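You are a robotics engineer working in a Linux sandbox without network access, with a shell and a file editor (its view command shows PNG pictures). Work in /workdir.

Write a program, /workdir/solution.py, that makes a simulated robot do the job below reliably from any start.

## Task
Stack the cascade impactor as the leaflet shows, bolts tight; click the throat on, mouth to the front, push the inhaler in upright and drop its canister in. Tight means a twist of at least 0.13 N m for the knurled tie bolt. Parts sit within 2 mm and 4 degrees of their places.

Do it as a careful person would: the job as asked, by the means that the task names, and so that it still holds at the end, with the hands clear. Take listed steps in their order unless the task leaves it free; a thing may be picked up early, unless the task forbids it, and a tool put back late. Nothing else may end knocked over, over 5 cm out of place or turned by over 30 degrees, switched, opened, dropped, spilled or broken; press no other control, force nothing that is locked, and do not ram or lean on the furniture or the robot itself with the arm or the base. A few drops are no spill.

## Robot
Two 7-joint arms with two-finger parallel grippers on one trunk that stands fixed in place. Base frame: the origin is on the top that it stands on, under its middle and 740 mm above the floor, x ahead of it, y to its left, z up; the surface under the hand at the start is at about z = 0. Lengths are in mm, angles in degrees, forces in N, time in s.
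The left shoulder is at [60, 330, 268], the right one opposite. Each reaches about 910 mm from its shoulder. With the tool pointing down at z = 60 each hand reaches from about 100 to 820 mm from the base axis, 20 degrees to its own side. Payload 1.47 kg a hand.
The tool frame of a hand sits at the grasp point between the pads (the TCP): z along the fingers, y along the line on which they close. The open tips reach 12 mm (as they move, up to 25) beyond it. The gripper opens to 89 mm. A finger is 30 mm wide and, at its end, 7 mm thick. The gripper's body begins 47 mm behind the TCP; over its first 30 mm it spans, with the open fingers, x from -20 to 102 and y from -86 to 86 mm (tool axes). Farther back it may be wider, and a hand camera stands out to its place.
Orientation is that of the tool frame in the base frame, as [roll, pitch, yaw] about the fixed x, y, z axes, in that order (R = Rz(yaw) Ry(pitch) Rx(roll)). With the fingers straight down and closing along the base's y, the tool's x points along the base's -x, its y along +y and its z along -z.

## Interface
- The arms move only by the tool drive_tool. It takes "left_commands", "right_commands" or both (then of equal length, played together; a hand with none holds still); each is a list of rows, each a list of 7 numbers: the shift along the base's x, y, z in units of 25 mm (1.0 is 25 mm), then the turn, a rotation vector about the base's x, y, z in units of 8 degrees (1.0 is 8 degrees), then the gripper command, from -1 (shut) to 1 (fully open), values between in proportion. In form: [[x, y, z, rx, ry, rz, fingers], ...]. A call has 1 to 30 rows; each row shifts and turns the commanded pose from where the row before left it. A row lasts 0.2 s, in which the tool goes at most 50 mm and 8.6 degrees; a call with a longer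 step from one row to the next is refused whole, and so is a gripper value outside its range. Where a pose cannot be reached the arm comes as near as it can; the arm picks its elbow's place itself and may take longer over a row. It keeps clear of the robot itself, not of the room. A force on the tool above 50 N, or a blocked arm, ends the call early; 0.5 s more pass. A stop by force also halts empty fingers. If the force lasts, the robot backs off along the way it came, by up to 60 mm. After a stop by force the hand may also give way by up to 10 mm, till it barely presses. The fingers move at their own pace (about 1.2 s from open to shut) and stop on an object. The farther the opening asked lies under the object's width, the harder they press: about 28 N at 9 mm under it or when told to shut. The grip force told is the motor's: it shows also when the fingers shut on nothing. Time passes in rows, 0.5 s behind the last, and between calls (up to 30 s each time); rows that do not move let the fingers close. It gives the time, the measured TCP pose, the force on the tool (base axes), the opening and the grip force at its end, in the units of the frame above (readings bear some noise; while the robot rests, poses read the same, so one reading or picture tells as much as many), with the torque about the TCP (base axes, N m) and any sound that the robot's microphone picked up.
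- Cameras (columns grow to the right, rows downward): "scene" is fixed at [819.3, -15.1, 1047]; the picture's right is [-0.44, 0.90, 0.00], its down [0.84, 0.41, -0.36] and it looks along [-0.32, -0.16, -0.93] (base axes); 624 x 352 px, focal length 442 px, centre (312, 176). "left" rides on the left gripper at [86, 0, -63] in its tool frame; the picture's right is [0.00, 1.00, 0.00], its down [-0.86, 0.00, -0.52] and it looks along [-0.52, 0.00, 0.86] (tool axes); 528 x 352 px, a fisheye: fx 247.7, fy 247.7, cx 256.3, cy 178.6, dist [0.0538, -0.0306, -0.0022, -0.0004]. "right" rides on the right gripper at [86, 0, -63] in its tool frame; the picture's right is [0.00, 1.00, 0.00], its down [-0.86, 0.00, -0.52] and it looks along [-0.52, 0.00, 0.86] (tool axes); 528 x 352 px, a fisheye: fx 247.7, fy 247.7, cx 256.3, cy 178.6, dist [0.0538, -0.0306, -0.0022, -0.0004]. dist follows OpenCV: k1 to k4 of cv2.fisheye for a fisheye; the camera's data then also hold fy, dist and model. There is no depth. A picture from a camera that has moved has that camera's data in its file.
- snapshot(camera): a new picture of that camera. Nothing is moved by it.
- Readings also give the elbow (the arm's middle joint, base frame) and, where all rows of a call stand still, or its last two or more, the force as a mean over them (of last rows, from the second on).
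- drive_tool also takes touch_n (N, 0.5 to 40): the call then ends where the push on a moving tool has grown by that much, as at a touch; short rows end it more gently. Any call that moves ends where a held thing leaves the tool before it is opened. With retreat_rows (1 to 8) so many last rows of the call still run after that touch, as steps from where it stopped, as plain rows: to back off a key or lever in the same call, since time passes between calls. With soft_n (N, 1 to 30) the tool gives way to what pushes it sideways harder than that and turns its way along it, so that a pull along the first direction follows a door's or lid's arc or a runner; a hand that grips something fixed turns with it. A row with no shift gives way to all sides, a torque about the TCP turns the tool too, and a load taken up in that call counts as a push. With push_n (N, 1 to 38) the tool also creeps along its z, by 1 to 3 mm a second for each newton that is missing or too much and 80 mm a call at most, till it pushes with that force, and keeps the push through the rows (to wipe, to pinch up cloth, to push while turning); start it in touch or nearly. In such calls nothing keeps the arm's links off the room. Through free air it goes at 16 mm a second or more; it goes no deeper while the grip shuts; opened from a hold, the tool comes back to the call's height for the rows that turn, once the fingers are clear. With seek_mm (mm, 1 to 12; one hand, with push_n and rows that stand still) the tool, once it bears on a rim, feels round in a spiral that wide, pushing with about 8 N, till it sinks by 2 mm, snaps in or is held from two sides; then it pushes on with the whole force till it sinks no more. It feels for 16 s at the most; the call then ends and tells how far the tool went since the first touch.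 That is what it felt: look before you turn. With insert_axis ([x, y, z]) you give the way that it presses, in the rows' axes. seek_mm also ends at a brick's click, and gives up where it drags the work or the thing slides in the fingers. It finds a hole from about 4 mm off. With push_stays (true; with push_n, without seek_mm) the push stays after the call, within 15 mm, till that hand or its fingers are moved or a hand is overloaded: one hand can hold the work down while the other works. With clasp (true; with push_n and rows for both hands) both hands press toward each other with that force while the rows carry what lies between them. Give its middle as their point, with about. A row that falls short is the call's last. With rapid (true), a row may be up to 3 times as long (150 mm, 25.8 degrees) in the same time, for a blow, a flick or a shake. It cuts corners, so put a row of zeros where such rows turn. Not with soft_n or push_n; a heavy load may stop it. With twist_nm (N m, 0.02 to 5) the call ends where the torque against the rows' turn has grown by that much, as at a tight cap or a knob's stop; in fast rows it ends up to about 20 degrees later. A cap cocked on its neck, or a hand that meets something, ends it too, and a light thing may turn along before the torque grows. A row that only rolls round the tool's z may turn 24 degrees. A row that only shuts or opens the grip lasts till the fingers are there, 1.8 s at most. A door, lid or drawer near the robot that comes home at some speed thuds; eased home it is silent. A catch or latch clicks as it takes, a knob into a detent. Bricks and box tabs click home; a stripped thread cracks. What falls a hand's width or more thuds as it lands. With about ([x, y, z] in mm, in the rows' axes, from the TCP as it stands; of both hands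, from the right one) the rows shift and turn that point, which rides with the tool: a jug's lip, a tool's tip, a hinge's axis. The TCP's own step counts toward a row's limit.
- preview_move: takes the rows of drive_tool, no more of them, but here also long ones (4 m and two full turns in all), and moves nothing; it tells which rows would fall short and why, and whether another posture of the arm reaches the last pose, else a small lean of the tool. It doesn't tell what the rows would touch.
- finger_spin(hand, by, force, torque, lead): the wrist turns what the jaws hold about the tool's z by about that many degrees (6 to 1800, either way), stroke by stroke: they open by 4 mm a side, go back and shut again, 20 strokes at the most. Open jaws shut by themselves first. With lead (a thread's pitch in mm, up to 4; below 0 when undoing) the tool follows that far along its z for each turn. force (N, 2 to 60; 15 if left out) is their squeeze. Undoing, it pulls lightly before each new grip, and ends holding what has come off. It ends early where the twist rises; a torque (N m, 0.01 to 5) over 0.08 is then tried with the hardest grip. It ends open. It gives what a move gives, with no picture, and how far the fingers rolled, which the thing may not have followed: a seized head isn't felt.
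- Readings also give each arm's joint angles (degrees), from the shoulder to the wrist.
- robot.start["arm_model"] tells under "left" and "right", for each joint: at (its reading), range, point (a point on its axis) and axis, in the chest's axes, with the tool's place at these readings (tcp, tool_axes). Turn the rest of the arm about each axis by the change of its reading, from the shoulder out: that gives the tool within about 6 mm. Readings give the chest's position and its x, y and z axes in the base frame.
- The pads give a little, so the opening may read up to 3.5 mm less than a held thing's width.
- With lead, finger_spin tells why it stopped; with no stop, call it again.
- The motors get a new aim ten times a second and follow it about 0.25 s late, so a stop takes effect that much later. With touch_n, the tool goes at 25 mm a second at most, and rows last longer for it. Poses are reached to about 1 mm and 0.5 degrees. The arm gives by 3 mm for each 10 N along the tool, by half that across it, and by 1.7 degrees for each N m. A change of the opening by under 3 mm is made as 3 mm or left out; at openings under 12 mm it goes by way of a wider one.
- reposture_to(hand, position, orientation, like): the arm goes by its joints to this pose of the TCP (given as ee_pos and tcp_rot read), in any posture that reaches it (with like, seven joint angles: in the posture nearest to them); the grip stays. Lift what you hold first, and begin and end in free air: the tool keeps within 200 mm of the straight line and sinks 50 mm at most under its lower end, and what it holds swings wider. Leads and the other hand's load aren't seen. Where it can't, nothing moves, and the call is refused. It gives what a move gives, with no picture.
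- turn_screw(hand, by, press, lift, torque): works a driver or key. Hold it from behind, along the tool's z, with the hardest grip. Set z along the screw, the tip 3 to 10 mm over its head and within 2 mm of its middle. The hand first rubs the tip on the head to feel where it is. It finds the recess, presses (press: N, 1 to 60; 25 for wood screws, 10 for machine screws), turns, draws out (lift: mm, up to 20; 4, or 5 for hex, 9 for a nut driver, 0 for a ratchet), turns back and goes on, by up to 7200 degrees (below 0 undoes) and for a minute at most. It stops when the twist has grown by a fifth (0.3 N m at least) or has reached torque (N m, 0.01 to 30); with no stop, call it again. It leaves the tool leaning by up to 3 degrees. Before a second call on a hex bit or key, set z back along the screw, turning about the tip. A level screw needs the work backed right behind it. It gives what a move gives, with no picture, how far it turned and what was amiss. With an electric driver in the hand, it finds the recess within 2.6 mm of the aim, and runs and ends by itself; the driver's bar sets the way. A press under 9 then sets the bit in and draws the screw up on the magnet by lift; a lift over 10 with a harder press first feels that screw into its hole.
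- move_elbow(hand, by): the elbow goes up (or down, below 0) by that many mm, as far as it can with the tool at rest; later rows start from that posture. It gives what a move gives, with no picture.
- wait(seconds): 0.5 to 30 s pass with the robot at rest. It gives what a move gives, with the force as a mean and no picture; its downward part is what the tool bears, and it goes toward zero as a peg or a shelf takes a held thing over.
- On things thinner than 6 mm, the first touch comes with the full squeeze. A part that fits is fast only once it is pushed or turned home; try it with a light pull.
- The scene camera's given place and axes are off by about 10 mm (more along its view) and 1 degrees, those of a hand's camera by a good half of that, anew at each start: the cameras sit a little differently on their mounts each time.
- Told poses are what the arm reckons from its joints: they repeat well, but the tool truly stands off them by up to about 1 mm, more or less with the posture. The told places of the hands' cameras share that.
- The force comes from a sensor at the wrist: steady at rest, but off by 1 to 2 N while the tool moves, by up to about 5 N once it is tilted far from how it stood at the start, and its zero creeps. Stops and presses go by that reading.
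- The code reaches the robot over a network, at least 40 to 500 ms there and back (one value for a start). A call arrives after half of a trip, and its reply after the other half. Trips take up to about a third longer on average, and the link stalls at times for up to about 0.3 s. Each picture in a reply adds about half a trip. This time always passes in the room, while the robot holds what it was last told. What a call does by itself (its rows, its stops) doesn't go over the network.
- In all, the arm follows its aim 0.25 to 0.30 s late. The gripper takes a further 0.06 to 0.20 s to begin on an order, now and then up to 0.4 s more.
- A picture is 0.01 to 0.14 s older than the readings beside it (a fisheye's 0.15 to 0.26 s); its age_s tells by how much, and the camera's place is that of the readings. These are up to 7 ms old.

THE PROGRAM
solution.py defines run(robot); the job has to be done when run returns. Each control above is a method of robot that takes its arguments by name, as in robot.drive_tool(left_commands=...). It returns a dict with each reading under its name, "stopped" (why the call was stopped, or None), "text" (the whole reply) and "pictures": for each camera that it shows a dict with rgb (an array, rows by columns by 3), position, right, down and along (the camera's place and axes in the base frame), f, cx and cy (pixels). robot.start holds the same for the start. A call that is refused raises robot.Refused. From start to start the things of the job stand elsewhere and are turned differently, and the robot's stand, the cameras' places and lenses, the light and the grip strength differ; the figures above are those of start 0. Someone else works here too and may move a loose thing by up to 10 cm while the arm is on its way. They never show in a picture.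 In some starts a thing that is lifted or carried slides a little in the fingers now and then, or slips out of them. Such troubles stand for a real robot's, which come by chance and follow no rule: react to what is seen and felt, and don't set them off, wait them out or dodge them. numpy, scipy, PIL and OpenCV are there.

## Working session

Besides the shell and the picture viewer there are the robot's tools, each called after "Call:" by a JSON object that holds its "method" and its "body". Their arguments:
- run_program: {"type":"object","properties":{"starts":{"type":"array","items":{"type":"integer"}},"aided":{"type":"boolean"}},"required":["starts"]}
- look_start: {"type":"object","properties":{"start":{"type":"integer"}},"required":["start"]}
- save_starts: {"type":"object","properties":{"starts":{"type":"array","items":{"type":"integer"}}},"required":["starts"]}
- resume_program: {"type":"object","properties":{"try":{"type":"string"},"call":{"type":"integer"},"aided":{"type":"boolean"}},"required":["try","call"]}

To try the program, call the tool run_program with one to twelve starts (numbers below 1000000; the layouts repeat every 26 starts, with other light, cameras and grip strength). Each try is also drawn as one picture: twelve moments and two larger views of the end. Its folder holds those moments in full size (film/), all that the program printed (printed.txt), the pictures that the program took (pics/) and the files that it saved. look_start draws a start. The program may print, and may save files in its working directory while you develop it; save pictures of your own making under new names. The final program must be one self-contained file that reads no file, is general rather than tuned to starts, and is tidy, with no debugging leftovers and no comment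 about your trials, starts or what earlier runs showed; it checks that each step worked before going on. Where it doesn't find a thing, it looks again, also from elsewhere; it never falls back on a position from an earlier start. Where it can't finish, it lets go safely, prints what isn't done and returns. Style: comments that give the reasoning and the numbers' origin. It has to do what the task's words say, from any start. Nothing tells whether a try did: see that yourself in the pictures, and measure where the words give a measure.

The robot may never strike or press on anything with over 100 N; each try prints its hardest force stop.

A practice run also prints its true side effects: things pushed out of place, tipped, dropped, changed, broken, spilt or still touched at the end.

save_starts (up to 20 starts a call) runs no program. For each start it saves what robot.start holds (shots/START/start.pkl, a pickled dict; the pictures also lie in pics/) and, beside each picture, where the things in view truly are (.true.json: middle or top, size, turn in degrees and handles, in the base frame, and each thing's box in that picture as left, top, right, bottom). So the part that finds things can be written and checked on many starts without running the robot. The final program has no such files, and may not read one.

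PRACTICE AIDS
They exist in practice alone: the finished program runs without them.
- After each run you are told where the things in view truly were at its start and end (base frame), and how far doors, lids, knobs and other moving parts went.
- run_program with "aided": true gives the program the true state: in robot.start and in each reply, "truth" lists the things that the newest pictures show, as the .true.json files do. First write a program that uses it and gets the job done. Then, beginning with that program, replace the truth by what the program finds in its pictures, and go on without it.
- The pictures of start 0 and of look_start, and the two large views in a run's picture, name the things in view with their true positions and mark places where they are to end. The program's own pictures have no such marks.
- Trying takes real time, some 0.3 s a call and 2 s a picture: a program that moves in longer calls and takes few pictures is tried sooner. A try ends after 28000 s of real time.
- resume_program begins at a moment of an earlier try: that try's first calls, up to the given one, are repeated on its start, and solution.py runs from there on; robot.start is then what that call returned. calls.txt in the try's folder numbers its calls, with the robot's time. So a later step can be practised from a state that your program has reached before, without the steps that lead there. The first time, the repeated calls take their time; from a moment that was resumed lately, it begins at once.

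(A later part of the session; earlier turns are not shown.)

```bash
cd /workdir && cat src/c_view.py src/d_find.py
```

```text
# ---------------------------------------------------------------------------
# Pictures, and fitting shapes to them
# ---------------------------------------------------------------------------

class View:
    """A picture with its camera. The views of a hand share that hand's mount correction:
    a shift and a turn in the camera's own axes."""

    def __init__(self, picture, mount=None):
        self.rgb = picture["rgb"].astype(np.float32)
        self.tone = np.sqrt(self.rgb + 4)  # evens out the grain between dark and bright
        smooth = cv2.blur(self.tone, (1, 3))
        self.grain = np.median(np.linalg.norm(np.diff(smooth, axis=1), axis=2))
        self.told_eye = np.array(picture["position"], float)
        self.told_axes = np.array([picture[key] for key in ("right", "down", "along")], float)
        self.focal = np.array([picture["f"], picture.get("fy", picture["f"])])
        self.centre = np.array([picture["cx"], picture["cy"]])
        self.dist = picture.get("dist")
        self.mount = np.zeros(6) if mount is None else mount
        self.clear = np.zeros(self.rgb.shape[:2], np.uint8)
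        self.clear[4:-4, 4:-4] = 1

    @property
    def eye(self):
        return self.told_eye + self.mount[:3] @ self.told_axes

    @property
    def axes(self):
        return turn(self.mount[3:]).T @ self.told_axes

    def lens(self, rays):
        """Pixels of rays that are given in the camera's axes."""
        if self.dist is None:
            scale = 1 / np.maximum(rays[..., 2], 1e-6)
        else:
            off = np.maximum(np.hypot(rays[..., 0], rays[..., 1]), 1e-9)
            angle = np.minimum(np.arctan2(off, rays[..., 2]), 1.5)
            scale = angle * np.polyval([*self.dist[::-1], 1], angle * angle) / off
        return self.centre + self.focal * rays[..., :2] * scale[..., None]

    def pixels(self, points):
        return self.lens((points - self.eye) @ self.axes.T)

    def mask_gripper(self, tool, opening):
        """Leaves out the lens's dark rim and what the fingers cover."""
        rows, columns = np.indices(self.clear.shape)
        self.clear[np.hypot(columns - self.centre[0], rows - self.centre[1]) > 250] = 0
        for box in finger_boxes(opening):
            pixels = self.pixels(tool.point(lattice(box, 15)))
            cv2.fillConvexPoly(self.clear, cv2.convexHull(np.int32(pixels)), 0)

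    def sample(self, image, pixels, method=cv2.INTER_LINEAR):
        grid = np.float32(pixels if pixels.ndim == 3 else pixels[None])
        if not grid.size:
            return np.zeros(pixels.shape[:-1] + image.shape[2:], image.dtype)
        values = cv2.remap(image, grid, None, method)
        return values if pixels.ndim == 3 else values[0]

    def shows(self, points):
        return self.sample(self.clear, self.pixels(points), cv2.INTER_NEAREST) > 0

    def colours(self, points):
        """The colours at those of the points that are in the picture."""
        return self.sample(self.rgb, self.pixels(points[self.shows(points)]))

    def edge_offsets(self, pixels, normals, reach):
        """How far along each normal the likeliest edge lies, in pixels; NaN where none does."""
        steps = np.arange(-reach - 1.5, reach + 1.6, 0.25)
        across = pixels[:, None] + normals[:, None] * steps[:, None]
        along = (normals[:, ::-1] * [-1, 1])[:, None]
        profile = sum(self.sample(self.tone, across + k * along, cv2.INTER_CUBIC)
                      for k in (-1, 0, 1)) / 3
        slope = np.linalg.norm(profile[:, 4:] - profile[:, :-4], axis=2)
        before, here, after, steps = slope[:, :-2], slope[:, 1:-1], slope[:, 2:], steps[3:-3]
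        peak = (here >= before) & (here > after) & (here > 0.1 + 2.5 * self.grain)
        merit = peak * np.sqrt(here) * np.exp(-(steps / reach) ** 2)
        best = np.arange(len(pixels)), merit.argmax(axis=1)
        bend = np.minimum(before[best] - 2 * here[best] + after[best], -1e-6)
        offsets = steps[best[1]] + 0.125 * (before[best] - after[best]) / bend
        return np.where(merit[best] > 0, offsets, np.nan)

    def misses(self, thing, reach, screens=()):
        """For each shown edge point of a thing: the point, how far the picture's edge lies from
        it in pixels, and by how many pixels it would go that way per mm of motion."""
        points, directions = thing.edges_for(self, screens)
        pixels = self.pixels(points)
        motion = np.stack([self.pixels(points + 0.1 * axis) - pixels for axis in np.eye(3)], 2) * 10
        along = np.einsum("npk,nk->np", motion, directions)
        normals = along[:, ::-1] * [-1, 1] / (np.linalg.norm(along, axis=1, keepdims=True) + 1e-9)
        # The shapes are good to half a millimetre; from close by, that counts as one pixel.
        unit = max(1, 0.5 * self.focal[0] / length(thing.point(thing.shape.top * UP) - self.eye))
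        return (points, self.edge_offsets(pixels, normals, reach * unit) / unit,
                np.einsum("npk,np->nk", motion, normals) / unit)


# Freedoms of a fit: rows of a shift (mm) and a turn (degrees) about the thing's place.
SLIDE = np.eye(6)[[0, 1]]
SLIDE_AND_TURN = np.eye(6)[[0, 1, 5]]
SHIFT = np.eye(6)[[0, 1, 2]]
FREE = np.eye(6)
MOUNT_DOUBT = np.array([6, 6, 6, 0.6, 0.6, 0.6])  # how far a hand's camera sits off its told place


def fit(views, thing, freedoms, reaches=(6, 4, 2, 1.5), screens=()):
    """Moves a thing till its edges lie on the pictures' edges. Returns how well they then do."""
    fit_together([(views, thing)], freedoms, reaches, screens)
    return agreement(views, thing, screens)


def fit_together(scenes, freedoms, reaches, screens=(), mount=None):
    """Fits several things, each to its own views; a mount, if given, is corrected along with
    them. Each round looks for edges within the next reach (pixels) and solves with weights that
    let stray edges count for little."""
    starts = 6 + len(freedoms) * np.arange(len(scenes) + 1)
    for reach in reaches:
        rows, wanted = [], []
        if mount is not None:  # what the pictures leave open stays as the robot tells it
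            rows.append(np.eye(6, starts[-1]) * reach / MOUNT_DOUBT[:, None])
            wanted.append(-mount * reach / MOUNT_DOUBT)
        for (views, thing), start in zip(scenes, starts):
            for view in views:
                points, offsets, pull = view.misses(thing, reach, screens)
                row = np.zeros((len(points), starts[-1]))
                twist = np.radians(np.cross(points - thing.place, pull))
                row[:, start:start + len(freedoms)] = np.hstack([pull, twist]) @ freedoms.T
                if mount is not None:
                    row[:, :3] = -pull @ view.axes.T
                    row[:, 3:6] = -np.radians(np.cross(points - view.eye, pull)) @ view.axes.T
                rows.append(row[np.isfinite(offsets)])
                wanted.append(offsets[np.isfinite(offsets)])
        rows, wanted, step = np.vstack(rows), np.concatenate(wanted), np.zeros(starts[-1])
        for _ in range(12):
            weighted = rows.T / (1 + ((wanted - rows @ step) / (0.25 * reach)) ** 2)
            step = np.linalg.solve(weighted @ rows + 0.1 * np.eye(len(step)), weighted @ wanted)
        if mount is not None:
            mount += step[:6]
        for (_, thing), start in zip(scenes, starts):
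            motion = step[start:start + len(freedoms)] @ freedoms
            thing.place = thing.place + motion[:3]
            thing.axes = turn(motion[3:]) @ thing.axes


def borne_out(views, thing, screens=()):
    """For each shown edge point of a thing, whether its picture has an edge within a pixel."""
    return np.abs(np.concatenate([view.misses(thing, 1.5, screens)[1] for view in views])) < 1


def agreement(views, thing, screens=()):
    """The share of a thing's edges that the pictures bear out."""
    borne = borne_out(views, thing, screens)
    return borne.sum() / max(len(borne), 12)


# ---------------------------------------------------------------------------
# Finding things
# ---------------------------------------------------------------------------

class Map:
    """A square of the table as seen from above; rows run along y, columns along x."""

    def __init__(self, middle, radius, border, cell):
        span = np.arange(-radius - border, radius + border, cell)
        self.xy = np.stack(np.meshgrid(middle[0] + span, middle[1] + span), -1)
        self.cell, self.inside = cell, self.near(middle, radius)

    def near(self, place, radius):
        return np.linalg.norm(self.xy - place[:2], axis=2) < radius

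    def paint(self, view, image, z):
        """A picture laid onto the level plane at z, and where it shows that plane."""
        pixels = view.pixels(np.dstack([self.xy, np.full(self.xy.shape[:2], z)]))
        return view.sample(image, pixels), np.float32(view.sample(view.clear, pixels) > 0)


def mean_under(image, stencil):
    return cv2.filter2D(image, -1, np.float32(stencil / np.abs(stencil).sum()),
                        borderType=cv2.BORDER_CONSTANT)


class Ground(Map):
    """The colours round a place, by which the large things are found roughly: the boards and the
    base are dark, the base's label is yellow, and the leaflet is pale but not the table's hue."""

    def __init__(self, views, middle, radius):
        super().__init__(middle, radius, 240, 4)
        self.papers, sums, seen = {}, 0, 0
        for view in views:
            red, green, blue = cv2.split(view.rgb + 8)
            dimness = np.log(np.percentile(view.rgb[..., 1], 85) / green)
            pale = np.clip((0.7 - dimness) / 0.25, -1, 1)  # a board is a third as bright
            yellowness = np.minimum(red / 1.15, green) / blue * (red > green)
            yellow = np.clip(2 * (yellowness - 1.6), 0, 1)
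            redness = np.log(red / green)
            redness -= np.percentile(redness[pale > 0.5], 15)  # the table's counts as none
            paper = np.clip(np.minimum((redness - 0.14) / 0.05, (1.1 - dimness) / 0.2), -1, 1)
            colours, shown = self.paint(view, np.dstack([pale, yellow, paper]), BOARD_TOP)
            sums, seen = sums + shown * np.moveaxis(colours, 2, 0), seen + shown
            self.papers[view] = paper * view.clear
        self.pale, self.yellow, self.paper = sums / np.maximum(seen, 1)

    def rate(self, shape, ahead, aside):
        """How well a shape fits at each place, up to 1: the strips on either side of its outline
        are compared. `ahead` and `aside` are the places of a stencil's cells in its frame."""
        _, depth, _, width, _, _ = shape.blocks[0]
        if shape is LEAFLET:  # only its foot lies on the table
            outside = np.maximum(ahead, aside - width)
            return mean_under(self.paper, -np.sign(outside) * (outside < 24) * (ahead > -24))
        outside = np.maximum(np.abs(ahead) - depth, aside - width)
        scores = mean_under(self.pale, np.sign(outside) * (np.abs(outside) < 14))
        if shape is BASE:
            label = (np.abs(ahead - 36.5) < 6) & (aside < 25)
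            return 0.7 * scores + 0.5 * mean_under(self.yellow, label)
        return scores

    def rate_sides(self, places, yaw):
        """How well the leaflet's leaning sides fit, up to 1, with its foot at each place."""
        strips = lattice(((0, 0), (-242, 242), (20, 280)), 20)
        strips = strips[np.abs(strips[:, 1]) > LEAFLET_HALF - 40]
        points = np.pad(places, ((0, 0), (0, 1)))[:, None] + strips @ (turn(yaw * UP) @ LEANING).T
        paper = np.mean([view.sample(paper, view.pixels(points))
                         for view, paper in self.papers.items()], axis=0)
        return paper @ np.sign(LEAFLET_HALF - np.abs(strips[:, 1])) / len(strips)

    def find(self, shape, others=()):
        """The likeliest place of a shape away from the others, as a thing, and its score."""
        allowed = np.all([self.inside] + [~self.near(other.place, 170) for other in others], axis=0)
        span = np.arange(-240, 241, self.cell)
        x, y = np.meshgrid(span, span)
        found = []
        for yaw in range(-180, 180, 6) if shape is BASE else range(-69, 70, 3):
            cos, sin, _ = heading(yaw)
            scores = self.rate(shape, x * cos + y * sin, np.abs(y * cos - x * sin)) * allowed
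            if shape is LEAFLET:  # from afar, any of its edges may pass for its foot
                scores[scores > 0.4] += 0.6 * self.rate_sides(self.xy[scores > 0.4], yaw)
            cell = np.unravel_index(scores.argmax(), scores.shape)
            found.append((Thing(shape, upright(at_height(self.xy[cell], 0), yaw)), scores[cell]))
        return max(found, key=lambda candidate: candidate[1])


def level_edges(shape, up):
    """Those edges of a shape that lie about level and show from above, when `up` is the upward
    direction in its frame."""
    eye = shape.middle + 320 * up
    points, directions, roundings = shape.all_edges(eye)
    kept = ~shape.hides(points, eye) & (np.abs(directions @ up) < 0.65)
    return (points - 0.3 * roundings)[kept], directions[kept]


class Area(Map):
    """Some views of a round stretch of the table, laid onto level planes at many heights. An edge
    lies at the same place in all the views on the plane of its own height only."""

    def __init__(self, arm, views, middle, radius, cell):
        super().__init__(middle, radius, 72, cell)
        self.arm, self.views = arm, views
        self.levels = np.arange(-8, 300, 2 * cell)
        self.edges = np.zeros((len(self.levels), *self.inside.shape), np.complex64)
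        self.painted = set()
        self.weights = 1  # what the edges at each place count for
        blurs = [0.4 * cell * view.focal[0] / length(middle - view.eye) for view in views]
        self.tones = [cv2.GaussianBlur(view.tone, (0, 0), blur) for view, blur in zip(views, blurs)]

    def blur(self, image, mm):
        return cv2.GaussianBlur(image, (0, 0), mm / self.cell)

    def discount(self, relief):
        """Lets the edges of the things that are known count for half."""
        heights = relief.heights(self.xy, 3)
        rims = heights > cv2.erode(heights, np.ones((1 + 6 // self.cell,) * 2))
        self.weights = np.where(rims | (heights > BOARD_TOP), 0.5, 1)

    def paint_edges(self, level):
        """How the edges run on a plane, as a complex number of twice their normal's angle: near 1
        in size where all the views show the same clear edge. Shadows beside one count less."""
        field = seen = 0
        for view, tone in zip(self.views, self.tones):
            tone, shown = self.paint(view, tone, self.levels[level])
            down, across = np.gradient(self.blur(tone, 1), self.cell, axis=(0, 1))
            squares, energy = (across + 1j * down) ** 2, np.sum(across ** 2 + down ** 2, axis=2)
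            shown = cv2.erode(shown, np.ones((5, 5)))
            field += shown * squares.sum(axis=2) / (energy + 0.15 * self.blur(energy, 5) + 0.08)
            seen += shown
        self.edges[level] = self.weights * field / np.maximum(seen, 2)
        self.painted.add(level)

    def match(self, points, directions, cells):
        """The best of some cells for the origin of these edges, and their scores of up to 1. The
        edges are tried in three lots, and each lot weeds out most of the cells."""
        rises, rows, columns = np.int32(np.round(points[:, ::-1] / self.cell / [2, 1, 1])).T
        size = len(self.xy)
        levels = np.arange(cells.min() // size ** 2, cells.max() // size ** 2 + 1)
        levels = np.clip(np.add.outer(levels, np.unique(rises)), 0, len(self.levels) - 1)
        for level in set(levels.flat) - self.painted:
            self.paint_edges(level)
        steps = (rises * size + rows) * size + columns
        along = np.exp(-2j * np.arctan2(directions[:, 1], directions[:, 0]))
        # The commonest direction counts for less, or a long shape would fit any straight edge.
        shares = 1 / (1 + 0.9 * (along * along.mean().conjugate()).real)
        weights, scores = np.complex64(-along * shares / shares.sum()), 0
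        for lot, kept in enumerate((len(cells) // 8 + 300, len(cells) // 64 + 300, 300)):
            lookups = cells[:, None] + steps[lot::3]
            scores = scores + (self.edges.take(lookups, mode="clip") @ weights[lot::3]).real
            best = np.argpartition(-scores, min(kept, len(cells) - 1))[:kept]
            cells, scores = cells[best], scores[best]
        return cells, scores

    def sightings(self, kind, ups, allowed):
        """Poses of a part by its edges, the likeliest first. `ups` are the directions of its frame
        that may point up. `allowed` tells for each height and place whether it may have its foot
        there: the point under its middle, level with its lowest."""
        shape, cells, found = kind.shape, np.flatnonzero(allowed & self.inside), []
        for up in ups:
            foot = shape.middle + up * np.min((shape.corners - shape.middle) @ up)
            points, directions = level_edges(shape, up)
            sparse = slice(None, None, 1 + len(points) // (120 // self.cell))
            points, directions = points[sparse] - foot, directions[sparse]
            tipped = tipping(up, UP)
            period = kind.period if abs(up[2]) > 0.999 else 360
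            # From one yaw to the next, its far ends move by three cells.
            step = math.degrees(3 * self.cell / np.hypot(*(points @ tipped.T).T[:2]).max())
            for yaw in np.arange(0, period or 1, step):
                axes = turn(yaw * UP) @ tipped
                best, scores = self.match(points @ axes.T, directions @ axes.T, cells)
                found += [(score, cell, axes, foot) for score, cell in zip(scores, best)
                          if score > 0.25]
        marks, taken = 30 * np.eye(3)[[0, 2] if kind.period else [2]], []
        for score, cell, axes, foot in sorted(found, key=lambda sighting: -sighting[0]):
            level, row, column = np.unravel_index(cell, self.edges.shape)
            place = at_height(self.xy[row, column], self.levels[level]) - axes @ foot
            thing = Thing(shape, Pose(place, axes))
            ends = thing.middle + np.vstack([marks, -marks]) @ axes.T
            if all(np.abs(ends - other).max() > 12 for other in taken):  # not the same again
                taken.append(ends)
                yield thing, score

    def bears_out(self, thing, patches):
        """Whether those patches of a thing that show have their colours."""
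        for patch in patches:
            points, seen = patch.points.edges[:, :3], []
            for view in self.views:
                hidden = thing.shape.hides(points, thing.own(view.eye))
                seen.extend(view.colours(thing.point(points[~hidden])) / self.arm.grey)
            if (len(seen) > 4 and patch.tilts[0] <= thing.tilt <= patch.tilts[1]
                    and colour_name(np.percentile(seen, 20, axis=0)) not in patch.colours):
                return False
        return True


# Hue, saturation and brightness as multiples of the boards' grey, which takes the light out of
# them; measured on the parts, in the darkest fifth of a patch.
COLOURS = {"black": (35, 0.25, 0.42), "grey": (30, 0.2, 1.0), "pale": (30, 0.17, 3.0),
           "table": (77, 0.28, 2.9), "red": (5, 0.78, 1.6), "orange": (20, 0.8, 1.9),
           "yellow": (45, 0.77, 2.0), "green": (126, 0.55, 1.1), "teal": (201, 0.62, 1.4),
           "blue": (225, 0.58, 1.3), "purple": (282, 0.49, 1.1)}


def colour_name(rgb):
    def spot(hue, saturation, value):
        return saturation * heading(hue) + 0.25 * math.log(value + 0.01) * UP

    hue, saturation, value = colorsys.rgb_to_hsv(*rgb)
    seen = spot(360 * hue, saturation, value)
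    return min(COLOURS, key=lambda name: length(spot(*COLOURS[name]) - seen))
```

```bash
cd /workdir && cat src/e_arm.py src/f_parts.py
```

```text
# ---------------------------------------------------------------------------
# An arm
# ---------------------------------------------------------------------------

# From the arm's model; the wrist's place is in the tool's frame.
UPPER_ARM, FOREARM, WRIST = 297.7, 351.2, (0, 0, -246.8)
REACH = UPPER_ARM + FOREARM


def camera_pose(picture):
    axes = np.transpose([picture[key] for key in ("right", "down", "along")])
    return Pose(picture["position"], Rotation.from_matrix(axes).as_matrix())


class Arm:
    """The readings, the camera and the moves of one arm."""

    def __init__(self, robot, side):
        self.robot, self.side = robot, side
        self.read(robot.start)
        self.camera = self.tool.inverse @ camera_pose(robot.start["pictures"][side])
        self.sign = 1 if side == "left" else -1
        self.shoulder = np.array(robot.start["chest position"]) + [60, 330 * self.sign, 0]
        self.asked = FULL_OPENING
        self.mount = np.zeros(6)
        self.grey = None  # the boards' colour as this camera gives it
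        self.held = None  # the part in the fingers
        self.grip = None  # its pose in the tool's frame
        self.held_width = 0.0
        self.clicked = False  # whether a catch has been heard to take under this hand

    def reading(self, name):
        return np.array(self.reply[f"{self.side}_{name}"], float)

    def read(self, reply):
        self.reply = reply
        axes = Rotation.from_euler("xyz", self.reading("tcp_rot"), degrees=True).as_matrix()
        self.tool = Pose(self.reading("ee_pos"), axes)

    @property
    def opening(self):
        return float(self.reading("opening"))

    def twist(self):
        """The torque about the upright, at rest."""
        self.stand(3)
        return self.reading("ft_torque")[2]

    def outward_yaw(self, place):
        """The yaw with the camera on the far side; the wrist rolls as far either way from it."""
        return bearing(place - self.shoulder) + 180

    def roll(self, pose):
        return wrap(pose.yaw - self.outward_yaw(pose.place))

    def roll_now(self):
        """Like roll, but beyond half a turn too: the last joint tells which way it has gone."""
        joint = self.sign * self.reading("joint angles")[6]
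        return joint + wrap(self.roll(self.tool) - joint)

    def posture(self, pose):
        """The span from the shoulder to the wrist, and how far the wrist is bent and rolled, with
        the elbow on top. In the arm's model the wrist's joint lies 76 mm beside the tool's axis,
        and the forearm's axis runs 12.75 degrees under the line from the elbow to it."""
        behind, along = pose.point(WRIST) - self.shoulder, pose.axes[:, 2]
        aside = behind - (behind @ along) * along
        for _ in range(4):
            wrist = behind - 76 * aside / length(aside)
            span = length(wrist)
            cosine = (span ** 2 + FOREARM ** 2 - UPPER_ARM ** 2) / (2 * span * FOREARM)
            pitch = math.asin(wrist[2] / span) - math.acos(min(cosine, 1)) - math.radians(12.75)
            forearm = math.cos(pitch) * heading(bearing(wrist)) + math.sin(pitch) * UP
            aside = forearm - (forearm @ along) * along
        return span, math.degrees(math.acos(forearm @ along)), bearing(aside @ pose.axes)

    def within_reach(self, pose, spare):
        """The pose, drawn toward the shoulder till the arm has that much of its reach to spare."""
        while self.posture(pose)[0] > REACH - spare and apart(pose.place, self.shoulder) > 300:
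            pose = pose.shifted(5 * heading(self.outward_yaw(pose.place)))
        return pose

    def look(self):
        time.sleep(0.5)  # the arm is still settling, and a picture is up to 0.26 s old
        picture = self.robot.snapshot(camera=self.side)["pictures"][self.side]
        self.tool = camera_pose(picture) @ self.camera.inverse
        view = View(picture, self.mount)
        view.mask_gripper(self.tool, self.opening)
        view.tool = self.tool  #DEV
        return view

    def drive(self, steps, **options):
        """Plays rows of a shift and a turn each. Returns why they were stopped, if they were."""
        fingers = 2 * self.asked / FULL_OPENING - 1
        rows = [[*map(float, step / [25, 25, 25, 8, 8, 8]), fingers] for step in np.array(steps)]
        for first in range(0, len(rows), 30):
            commands = {f"{self.side}_commands": rows[first:first + 30]}
            self.read(self.robot.drive_tool(**commands, **options))
            if self.reply["stopped"] or "out of reach" in self.reply["text"]:
                break
        if self.reply["stopped"] or self.reply.get("heard"): trace("   stop", str(self.reply["stopped"]).replace("the force on the tool changed by as much as was asked; the commanded pose now lies on the row's line, as far along as the tool got", "touch"), self.reply.get("heard"), self.opening)  #DEV
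        self.clicked |= any(sound in str(self.reply.get("heard")) for sound in ("snap", "click"))
        if self.held:
            self.held.put(self.tool @ self.grip)
            if self.opening < 0.8 * self.held_width:
                self.held = None
                raise Lost
        return self.reply["stopped"]

    def stand(self, rows=1, **options):
        return self.drive(np.zeros((rows, 6)), **options)

    def set_opening(self, opening):
        self.asked = opening
        self.stand()

    def shift(self, way, pace=30.0, **options):
        count = max(1, math.ceil(length(way) / pace))
        return self.drive([[*np.divide(way, count), 0, 0, 0]] * count, **options)

    def way_to(self, goal, pace):
        """Poses along a straight line, a row apart, rolling the way that the wrist has room. It
        has little while the tool leans far, so the tool is righted for the way."""
        def stop(pose, roll):
            yaw = self.outward_yaw(pose.place) + roll
            return np.r_[pose.place, yaw, turn_between(attitude(0), turn(-yaw * UP) @ pose.axes)]

        stops = [stop(self.tool, self.roll_now()), stop(goal, self.roll(goal))]
        if math.hypot(apart(*stops), stops[1][3] - stops[0][3]) > 20:
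            stops[1:1] = [np.r_[end[:4], end[4:] * 25 / max(length(end[4:]), 25)] for end in stops]
        way = stops[:1]
        for start, end in zip(stops, stops[1:]):
            count = math.ceil(max(length((end - start)[:3]) / pace, length((end - start)[3:]) / 8))
            way.extend(np.linspace(start, end, count + 1)[1:])
        return [Pose(step[:3], turn(step[3] * UP) @ turn(step[4:]) @ attitude(0)) for step in way]

    def follow(self, poses, pace, **options):
        """Goes through some poses, at most pace mm a row."""
        steps = []
        for before, after in zip(poses, poses[1:]):
            step = np.r_[after.place - before.place, turn_between(before.axes, after.axes)]
            count = math.ceil(max(length(step[:3]) / pace, length(step[3:]) / 8.5, 1))
            steps += [step / count] * count
        return self.drive(steps or np.zeros((1, 6)), **options)

    def move(self, goal, pace, **options):
        return self.follow(self.way_to(goal, pace), pace, **options)

    def go(self, goal, within=4.0, pace=40.0):
        """Moves through free air, and makes sure of having arrived."""
        for _ in range(3):
            stopped = self.move(goal, pace)
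            if stopped:
                raise Trouble(f"the {self.side} arm was stopped: {stopped}")
            if gap(self.tool, goal) < within:
                return
        if gap(self.tool, goal) > within + 1.5:
            raise Trouble(f"the {self.side} arm does not reach {goal.place.round()}")

    def let_go(self, room):
        self.held = None
        self.set_opening(min(self.opening + room, FULL_OPENING))

    def lift_elbow(self):
        """Left to itself the elbow drifts aside and down, till the forearm meets the leaflet.
        The fifth joint reads about 0 while the elbow is on top."""
        if abs(self.reading("joint angles")[4]) > 20:
            before = self.reading("joint angles")  #DEV
            self.read(self.robot.move_elbow(hand=self.side, by=200))
            trace("   elbow", self.side, before.round(), self.reading("joint angles").round(), self.reply["stopped"])  #DEV


# ---------------------------------------------------------------------------
# The parts
# ---------------------------------------------------------------------------

ANY_WAY = tuple(range(0, 360, 15))
ON_END = turn([90, 0, 0])


class Hold(NamedTuple):
    """Where the pads can take a part, whichever way it lies."""
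    middle: tuple                 # the point between them
    width: float
    twists: tuple = ()            # the tool's yaws against the part's; none if it is round there
    axes: np.ndarray = np.eye(3)  # ON_END: they close along its axis instead


class Patch(NamedTuple):
    """Some points on a part, and the names that their colour may have at some tilts of it."""
    points: Shape
    colours: set
    tilts: tuple = (0, 180)


class Kind(NamedTuple):
    name: str
    shape: Shape
    patches: list
    holds: list              # for when it has fallen; the rest is for when it stands
    width: float             # the opening that is read with it in the fingers
    tips: float              # how far over its foot the fingertips hold it
    period: int = 0          # it looks the same after this turn; 0 if it is round
    twists: tuple = ANY_WAY  # the tool's yaws against its own in which it is held
    ahead: float = 0.0       # how far in front of its axis it is held
    stand: Shape = None      # what it stands in, if it cannot by itself


def metal(points):
    """Bare metal is pale only while it faces up; else it mirrors what lies about."""
    return Patch(points, {"pale"}, (0, 20))


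def round_holds(z, width, height):
    return [Hold((0, 0, z), width), Hold((0, 0, height / 2), height, (0, 180), ON_END)]


def stage_kind(colour):
    return Kind(f"{colour} stage", STAGE, [Patch(ring(25.2, 18) + ring(27, 12), {colour})],
                round_holds(10.5, 53.5, 22), 53.5, 4)


STAGE_KINDS = [stage_kind(c) for c in ("purple", "blue", "green", "yellow", "orange", "red")]
FILTER_KIND = Kind("filter", FILTER, [metal(ring(10, 11.2)), Patch(ring(18, 4), {"black"})],
                   round_holds(6, 36, 11.5), 36, 6)
CUP_KIND = Kind("cup", CUP, [metal(ring(10, 8.7))], round_holds(6, 36, 12), 36, 6)
# Tipped over onto its neck and shoulder, it can be taken only across a corner of an ear.
EAR_HOLDS = [Hold((0, y, 10), 22.3, (90, 270), turn([0, tip, 0]))
             for y in (-44, 44) for tip in (-43, 43)]
CONE_KIND = Kind("cone", CONE, [metal(ring(13, 36.4))],
                 [Hold((0, 0, 7), 54, (90, 270)), Hold((0, 0, 30), 30), *EAR_HOLDS],
                 54, 4, 180, (90, 270))
BOLT_KIND = Kind("bolt", BOLT, [Patch(ring(6, 120.2), {"black", "grey"})],
                 [Hold((0, 0, 113), 21.8), Hold((0, 0, 80), 5)], 21.8, 107.5, stand=SLEEVE)
ROUND_MOUTH = (rectangle(22, 31, 10, 49.8) + rectangle(22, 31, 10, 21.9)
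               + line((26, 0, 26), (26, 0, 46), 1).on_both_sides(16.2))
# Held a little back, so that the pads lie flat on its body and stay off the wider mouth.
THROAT_KIND = Kind("throat", THROAT, [Patch(ROUND_MOUTH, {"red", "orange"})],
                   [Hold((1, 0, 38), 30, (0, 180)), Hold((10.6, 0, 38), 51, (90, 270))],
                   30, 25, 360, (0, 180), -0.5, SOCKET)
# Held with the camera over its mouthpiece, and a little forward so that the fingers stay off
# the throat.
INHALER_KIND = Kind("inhaler", INHALER, [Patch(ring(14.4, 40) + ring(14.4, 50), {"teal", "blue"})],
                    round_holds(40, 28.3, 56), 28.3, 8, 360, (0,), 3)
# Only the band on its label tells its ends apart.
CANISTER_KIND = Kind("canister", CANISTER,
                     [metal(ring(6, 54.3)), Patch(ring(11.7, 46.5), {"teal", "blue"}, (20, 160))],
                     round_holds(35, 22.7, 54.5), 22.7, 42)


class Grasp(Pose):
    """The tool's pose in a part's frame, given by the middle of its fingertips. The slant is its
    lean while the part stands, or lies on a side."""

    def __init__(self, tips, axes, width, slant, toll):
        super().__init__(tips - tip_reach(width) * axes[:, 2], axes)
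        self.width, self.slant, self.toll = width, slant, toll


class Part(Thing):
    def __init__(self, kind):
        super().__init__(kind.shape, upright(np.zeros(3)))
        self.kind = kind
        self.found = False
        self.standing = True  # upright on a board or the table
        self.finder = None    # the arm that found it
        self.origin = None    # the pose from which it was taken

    @property
    def freedoms(self):
        return SLIDE if self.standing and not self.kind.period else SLIDE_AND_TURN

    @property
    def ups(self):
        """Directions in its frame, so that one is about upward however it has fallen."""
        for tilt in range(0, 181, 15):
            count = 4 * math.ceil(5 * heading(tilt)[1] - 0.01) or 1
            for side in np.arange(0, self.kind.period or 1, 360 / count):
                yield turn(side * UP) @ turn([0, tilt, 0]) @ UP

    def standing_grasps(self):
        """Upright ones are best. A leaning finger's corner dips, so it holds higher; and where it
        leans toward what it is to stay off, its tip keeps farther from that."""
        kind, away = self.kind, np.sign(self.kind.ahead)
        for twist, lean in itertools.product(kind.twists, range(-24, 25, 6)):
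            axes = attitude(twist, lean)
            tips = [kind.ahead + 22 * away * max(0, away * axes[0, 2]), 0,
                    kind.tips + 15 * abs(axes[2, 0])]
            yield Grasp(tips, axes, kind.width, lean, (lean / 7) ** 2)

    def fallen_grasps(self):
        """All those that close about level. Near the table, only a corner of the pads may get
        at the part; it is better held deep in their middle."""
        for rank, hold in enumerate(self.kind.holds):
            twists = hold.twists or bearing(self.axes[2]) + np.array(ANY_WAY)
            for twist, slant in itertools.product(twists, range(0, 360, 10)):
                axes = hold.axes @ attitude(twist, slant)
                lean = lean_of(self.axes @ axes)
                cant = math.degrees(math.asin(np.clip(self.axes[2] @ axes[:, 1], -1, 1)))
                if LEAST_LEAN <= lean <= MOST_LEAN and abs(cant) < 25:
                    toll = 5 * rank + ((lean - 15) / 20) ** 2 + (cant / 4) ** 2
                    for aside, depth in itertools.product((-11, -6, 0, 6, 11), (0, 3, 7, 12)):
                        yield Grasp(hold.middle + axes @ [aside, 0, depth], axes, hold.width, slant,
                                    toll + (aside / 6) ** 2 + ((12 - depth) / 4) ** 2)


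class Seat:
    """Where a part belongs: a place in the frame of its host, with a way out from it. The part
    is lined up by a picture `far` mm out, and goes on by touch from `near` mm out."""

    def __init__(self, host, place, far, near, way=UP, facing=None, sag=None):
        self.host, self.far, self.near = host, far, near
        self.place, self.way = np.array(place, float), np.array(way, float)
        self.facing = facing  # about which yaw of the tool, against the host's, it is in sight
        self.sag = sag        # how the part moves once it is let go
        self.spin = 0.0       # the part's yaw against the host's

    def pose(self, out=0.0):
        """The part's pose that many mm before it is home."""
        return self.host @ upright(self.place + out * self.way, self.spin)

    def hover(self):
        return self.pose(self.far)

    def rest(self):
        return self.pose() @ self.sag if self.sag else self.pose()

    @property
    def inward(self):
        return -self.host.axes @ self.way

    def short_of(self, part):
        """How many mm the part still has to go."""
        return float((self.host.own(part.place) - self.place) @ self.way)

    def poses_for(self, part, grasp):
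        """The poses in which a part that is held so can be put in."""
        for spin in range(0, 360, part.kind.period or 15):
            if self.facing is None or abs(wrap(spin + grasp.yaw - self.facing)) < 46:
                yield self.host @ upright(self.place, spin)

    def has(self, part):
        """Whether the part is in its place, as the task measures it."""
        rest = self.rest()
        yaw = wrap(part.yaw - rest.yaw, part.kind.period) if part.kind.period else 0
        return length(part.place - rest.place) < 2 and max((rest.inverse @ part).tilt, abs(yaw)) < 4
```

```bash
cd /workdir && cat src/g_bench.py
```

```text
# ---------------------------------------------------------------------------
# The bench: what lies where, and how the hands get about over it
# ---------------------------------------------------------------------------

class Bench:
    def __init__(self, robot):
        self.robot = robot
        self.arms = [Arm(robot, "left"), Arm(robot, "right")]
        self.stages = [Part(kind) for kind in STAGE_KINDS]
        self.cups = [Part(CUP_KIND) for _ in range(5)]
        self.bolts = [Part(BOLT_KIND) for _ in range(2)]
        self.filter, self.cone, self.throat, self.inhaler, self.canister = map(
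            Part, (FILTER_KIND, CONE_KIND, THROAT_KIND, INHALER_KIND, CANISTER_KIND))
        # In the order of the search: a small outline also fits inside a larger part.
        self.loose = [*self.stages, self.cone, self.throat, self.inhaler, *self.bolts,
                      self.canister, self.filter, *self.cups]
        self.trunk = Thing(TRUNK, upright(np.zeros(3)))
        self.leaflet = None
        self.boards = []
        self.stands = []    # the sleeves and the socket on the boards
        self.stack = None   # the base with what is stacked on it
        self.fittings = []  # the parts that sit on the stack off its axis, or turned
        self.mishaps = []   # the tool's poses in which a part could not be taken

    def things(self, without=None):
        things = [self.trunk, self.leaflet, *self.boards, *self.stands, self.stack, *self.fittings]
        things += [part for part in self.loose if part.found]
        return [thing for thing in things if thing not in (None, without)]

    def screens(self, thing):
        """What may hide some of a thing."""
        return [other for other in self.things(without=thing) if other is not self.leaflet
                and other not in self.boards and apart(other.place, thing.place) < 150]

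    def nearest_arm(self, place):
        return min(self.arms, key=lambda arm: apart(arm.shoulder, place))

    def use(self, arm):
        for other in self.arms:
            if other is not arm:
                self.park(other)
        return arm

    def park(self, arm):
        """Out of the other arm's way, and above the leaflet."""
        place = at_height(arm.shoulder + [370, 100 * arm.sign, 0], 330)
        if length(place - arm.tool.place) > 20:
            roll = np.clip(arm.roll_now(), -110, 110)
            self.travel(arm, Pose(place, attitude(arm.outward_yaw(place) + roll)), 290)

    def route(self, arm, goal, pace, lowest):
        """Poses that take the tool to a goal over whatever is in the way. A part is carried no
        higher than it must be, so that it has not far to fall."""
        relief = Relief(self.things(without=arm.held))
        hull, room = hand_hull(round(max(arm.opening, arm.asked))), 22
        if arm.held:
            hull, room = np.vstack([hull, arm.grip.point(arm.held.shape.corners)]), 10
        way = arm.way_to(goal, pace)
        line, ends = [pose.place[2] for pose in way], [0, -1] if arm.held else slice(None)
        for _ in range(2):  # a pose that is drawn within reach may come over something else
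            needed = [pose.place[2] + room - relief.headroom(pose.point(hull), 14) for pose in way]
            needed = maximum_filter1d(np.maximum(needed, lowest), 3)  # the arm cuts corners
            needed[ends] = np.maximum(needed, line)[ends]
            heights = np.minimum(np.maximum.accumulate(needed),  # one hump, with no dips in it
                                 np.maximum.accumulate(needed[::-1])[::-1])
            way = [arm.within_reach(Pose(at_height(pose.place, z), pose.axes), 10)
                   for pose, z in zip(way, heights)]
        return [arm.tool, way[0], *way]

    def travel(self, arm, goal, lowest=0.0):
        """Takes the tool to a pose, gently if it holds a part. Where the arm falls short, the rest
        of the way is worked out anew."""
        pace = 20 if arm.held else 40
        for level in (lowest, 0, 0):
            stopped = arm.follow(self.route(arm, goal, pace, level), pace)
            if stopped:
                raise Trouble(f"the {arm.side} arm was stopped: {stopped}")
            arm.lift_elbow()
            if apart(goal.place, arm.tool.place) < 25:
                if gap(arm.tool, goal) > 2:
                    arm.go(goal, pace=pace)
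                return
        raise Trouble(f"the {arm.side} arm does not get to {goal.place.round()}")

    def look_around(self, arm, middle, z, rolls):
        """Pictures of a place from several sides, from as near over it as the hand can get."""
        self.use(arm)
        if not arm.held:
            arm.asked = FULL_OPENING
        relief, views = Relief(self.things(without=arm.held)), []
        middle = max(apart(middle, (0, 0)), 190) * heading(bearing(middle))  # off the mast
        for roll in sorted(rolls, reverse=bool(arm.roll_now() > 0)):
            yaw = arm.outward_yaw(middle) + roll
            pose = Pose(at_height(middle - 0.08 * z * heading(yaw), z), attitude(yaw))
            for _ in range(4):
                lack = 22 - relief.headroom(pose.point(hand_hull(FULL_OPENING)), 14)
                pose = arm.within_reach(pose.shifted(max(lack, 0) * UP), 40)
            # Things that have not been found yet are passed well above.
            self.travel(arm, pose, 240 if apart(pose.place, arm.tool.place) > 80 else z)
            views.append(arm.look())
        return views

    def survey(self):
        """Finds the large things from afar; then each hand looks over one board and the base,
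        which also tells how its camera truly sits; then the parts are found."""
        self.find_large_things()
        areas = []
        for arm, board in zip(self.arms, self.boards):
            views = self.look_around(arm, board.place, 265, (-110, 0, 110))
            pairs = [self.look_around(arm, self.stack.place, z, (-90, 90)) for z in (180, 95)]
            self.calibrate(arm, board, views, pairs)
            areas.append(Area(arm, views, board.place, 170, 1))
            leaflet, score = Ground(views, self.leaflet.place, 120).find(LEAFLET)
            trace("leaflet", self.leaflet.place, self.leaflet.yaw, leaflet.place, leaflet.yaw, float(score))  #DEV
            if score > 0.65:
                self.leaflet = leaflet
        for part in self.loose:
            if not self.locate(part, areas):
                self.search(part)
            if part.kind.stand and part.standing:
                self.stands.append(Thing(part.kind.stand, part))

    def overviews(self):
        """Pictures of the whole table: the fixed camera's, then its next with the arms out of the
        way, and at last the hands' own from above the leaflet's height."""
        yield [View(self.robot.start["pictures"]["scene"])]
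        for arm in self.arms:
            self.park(arm)
        yield [View(self.robot.snapshot(camera="scene")["pictures"]["scene"])]
        yield [view for arm in self.arms
               for view in self.look_around(arm, (480, 200 * arm.sign), 330, (-110, 0, 110))]

    def find_large_things(self):
        # The hands' pictures overlap poorly while their cameras' mounts are not yet corrected.
        for views, least in zip(self.overviews(), (0.42, 0.42, 0.25)):
            ground, things, scores = Ground(views, np.array([400, -50, 0]), 500), [], []
            for shape in (BOARD, BOARD, BASE, LEAFLET):
                thing, score = ground.find(shape, things)
                things, scores = things + [thing], scores + [score]
            trace("large", np.array(scores), *[np.r_[t.place[:2], t.yaw] for t in things])  #DEV
            if min(scores) > least:
                *boards, self.stack, self.leaflet = things
                self.boards = sorted(boards, key=lambda board: -board.place[1])
                return
        raise Trouble("the boards, the base and the leaflet were not all found")

    def calibrate(self, arm, board, far, pairs):
        """Corrects the camera's mount till the board and the base stand at one place each in all
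        the views. Edges can be mistaken at first, so the best of several beginnings is kept."""
        views = far + sum(pairs, [])
        rough = [Ground(views, board.place, 60).find(BOARD)[0],
                 Ground(views, self.stack.place, 130).find(BASE)[0]]
        results = []
        for offset in np.vstack([np.zeros(3), 6 * np.eye(3), -6 * np.eye(3)]):
            arm.mount[:] = [*offset, 0, 0, 0]
            plates = [Thing(plate.shape, plate) for plate in rough]
            fit_together([(views, plate) for plate in plates], SLIDE_AND_TURN,
                         (24, 18, 13, 9, 6, 4, 2, 1.5), mount=arm.mount)
            score = np.mean([agreement(views, plate) for plate in plates])
            results.append((score, arm.mount.copy(), plates))
        score, arm.mount[:], plates = max(results, key=lambda result: result[0])
        trace("calibrated", arm.side, arm.mount, np.array([r[0] for r in results]), plates[1].place, plates[1].yaw)  #DEV
        if score < 0.5:
            raise Trouble(f"the {arm.side} camera's pictures do not fit the board and the base")
        board.put(plates[0])
        self.stack.put(plates[1])
        # The arm's own error changes with its posture, but not as the wrist rolls. So the base
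        # may stand a little differently for each pair of views from opposite sides.
        scenes = [(far, board)] + [(pair, Thing(BASE, self.stack)) for pair in pairs]
        fit_together(scenes, SLIDE, (3, 2, 1.5, 1.5), mount=arm.mount)
        trace("   then", arm.mount, *[thing.place for _, thing in scenes[1:]])  #DEV
        surface = board.point(lattice(((-115, 115), (-115, 115), (BOARD_TOP, BOARD_TOP)), 20))
        arm.grey = np.median(np.vstack([view.colours(surface) for view in far]), axis=0)

    def locate(self, part, areas):
        """Finds a part that stands on a board, clear of the things that are known."""
        relief, seen = Relief(self.things(without=part)), []
        for area in areas:
            allowed = np.zeros(area.edges.shape, bool)
            level = np.abs(area.levels - BOARD_TOP - part.shape.corners[:, 2].min()).argmin()
            allowed[level] = relief.heights(area.xy, 10) == BOARD_TOP
            sightings = itertools.islice(area.sightings(part.kind, [UP], allowed), 8)
            seen += [(score, thing, area) for thing, score in sightings]
        for score, thing, area in sorted(seen, key=lambda sighting: -sighting[0]):
            thing = Thing(part.shape + (part.kind.stand or Shape()),
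                          Pose(at_height(thing.place, BOARD_TOP), thing.axes))
            if (fit(area.views, thing, part.freedoms, (3, 2, 1.5)) > 0.5
                    and area.bears_out(thing, part.kind.patches)):
                part.put(thing)
                part.found, part.finder = True, area.arm
                trace("located", part.kind.name, part.place, part.yaw, float(score), agreement(area.views, thing))  #DEV
                return True
        return False

    def candidates(self, part, area, seat, least, guesses=()):
        """The poses in which an area's pictures show at least that share of a part's edges, the
        best first. It lies on the table or on something, and in nothing but its seat."""
        others = self.things(without=part)
        relief, bearers = Relief(others), Relief(set(others) - {self.trunk, self.leaflet})
        area.discount(relief)
        levels, under = area.levels[:, None, None], bearers.heights(area.xy, 15)
        allowed = (levels > -5) & (levels < under + 5) & ((levels < 14) | (levels > under - 14))
        sightings = itertools.islice(area.sightings(part.kind, part.ups, allowed), 60)
        things = []
        for thing in [*guesses, *(thing for thing, _ in sightings)]:
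            fit(area.views, thing, FREE, (5, 4, 3, 2, 1.5, 1.5), self.screens(thing))
            if (score := agreement(area.views, thing, self.screens(thing))) > 0.55: trace("   candidate", thing.middle, "tilt %.0f yaw %.0f" % (thing.tilt, bearing(thing.axes[:, 2]) if thing.tilt > 20 else thing.yaw), float(score), relief.headroom(thing.middle[None]), bearers.headroom(thing.corners, 8))  #DEV
            if (relief.headroom(thing.middle[None]) > -3 and thing.corners[:, 2].min() > -7
                    and bearers.headroom(thing.corners, 8) < 8):
                things.append(thing)
        if seat:
            things.append(Thing(part.shape, seat.rest()))
            fit(area.views, things[-1], SLIDE, (3, 2, 1.5), self.screens(things[-1]))
        leads = {}  # by how many points the edges that show outnumber those that don't
        for thing in things:
            borne = borne_out(area.views, thing, self.screens(thing))
            if borne.sum() > max(least * len(borne), 50):
                leads[thing] = 2 * borne.sum() - len(borne)
        return sorted(leads, key=leads.get, reverse=True)

    def scan(self, place, z, radius, cell):
        arm = self.nearest_arm(place)
        return Area(arm, self.look_around(arm, place, z, (-110, 0, 110)), place, radius, cell)

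    def see_board(self, board, views):
        """A board lies loose too. If it has been moved, what stood on it has gone along."""
        seen = Ground(views, board.place, 130).find(BOARD)[0]
        seen.axes = turn(wrap(seen.yaw - board.yaw, 90) * UP) @ board.axes
        score = fit(views, seen, SLIDE_AND_TURN, (13, 9, 6, 4, 2, 1.5))
        trace("   board", board.own(seen.place), wrap(seen.yaw - board.yaw), score, agreement(views, board))  #DEV
        # A board is up to 5 mm off its shape's width, so a smaller shift tells nothing.
        if score > 0.45 and np.abs(seen.corners - board.corners).max() > 8:
            for thing in self.stands + self.loose:
                if Relief([board]).heights(thing.middle):
                    thing.put(seen @ board.inverse @ thing)
            board.put(seen)

    def search(self, part, seat=None):
        """Looks for a part that is not where it was: round there first, then all over the table,
        and at last with less demand. What may be the part is looked at again from close by."""
        part.found, last = False, at_height(part.place, 0)
        spots = lattice(((300, 540), (-420, 420), (0, 0)), 280)
        spots = sorted(spots, key=lambda spot: apart(spot, last))
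        for least, spot in itertools.product((0.62, 0.5), [last, *spots]):
            trace("search", part.kind.name, spot)  #DEV
            wide, tried = self.scan(spot, 265, 200, 2), []
            for board in self.boards:
                if apart(board.place, spot) < 220:
                    self.see_board(board, wide.views)
            for rough in self.candidates(part, wide, seat, least):
                if all(apart(rough.middle, place) > 20 for place in tried):
                    tried.append(rough.middle)
                    area = self.scan(rough.middle, rough.top + 90, 20, 1)
                    for thing in self.candidates(part, area, seat, least, [rough]):
                        if area.bears_out(thing, part.kind.patches):
                            self.adopt(part, thing, area)
                            return
        raise Trouble(f"the {part.kind.name} was not found")

    def adopt(self, part, thing, area):
        """A part that lies nearly on the table or a board lies just on it."""
        floor = float(Relief(self.boards).heights(thing.middle))
        level = abs(wrap(thing.tilt, 180)) < 6
        if abs(thing.corners[:, 2].min() - floor) < 4:
            middle = thing.middle
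            if level:
                thing.axes = tipping(thing.axes[:, 2], UP if thing.tilt < 90 else -UP) @ thing.axes
            thing.place += at_height(middle - thing.middle, floor - thing.corners[:, 2].min())
            fit(area.views, thing, SLIDE_AND_TURN, (2, 1.5), self.screens(thing))
        part.put(thing)
        part.found, part.finder, part.standing = True, area.arm, thing.tilt < 0.1
        trace("found", part.kind.name, part.middle, part.tilt, part.yaw)  #DEV
```

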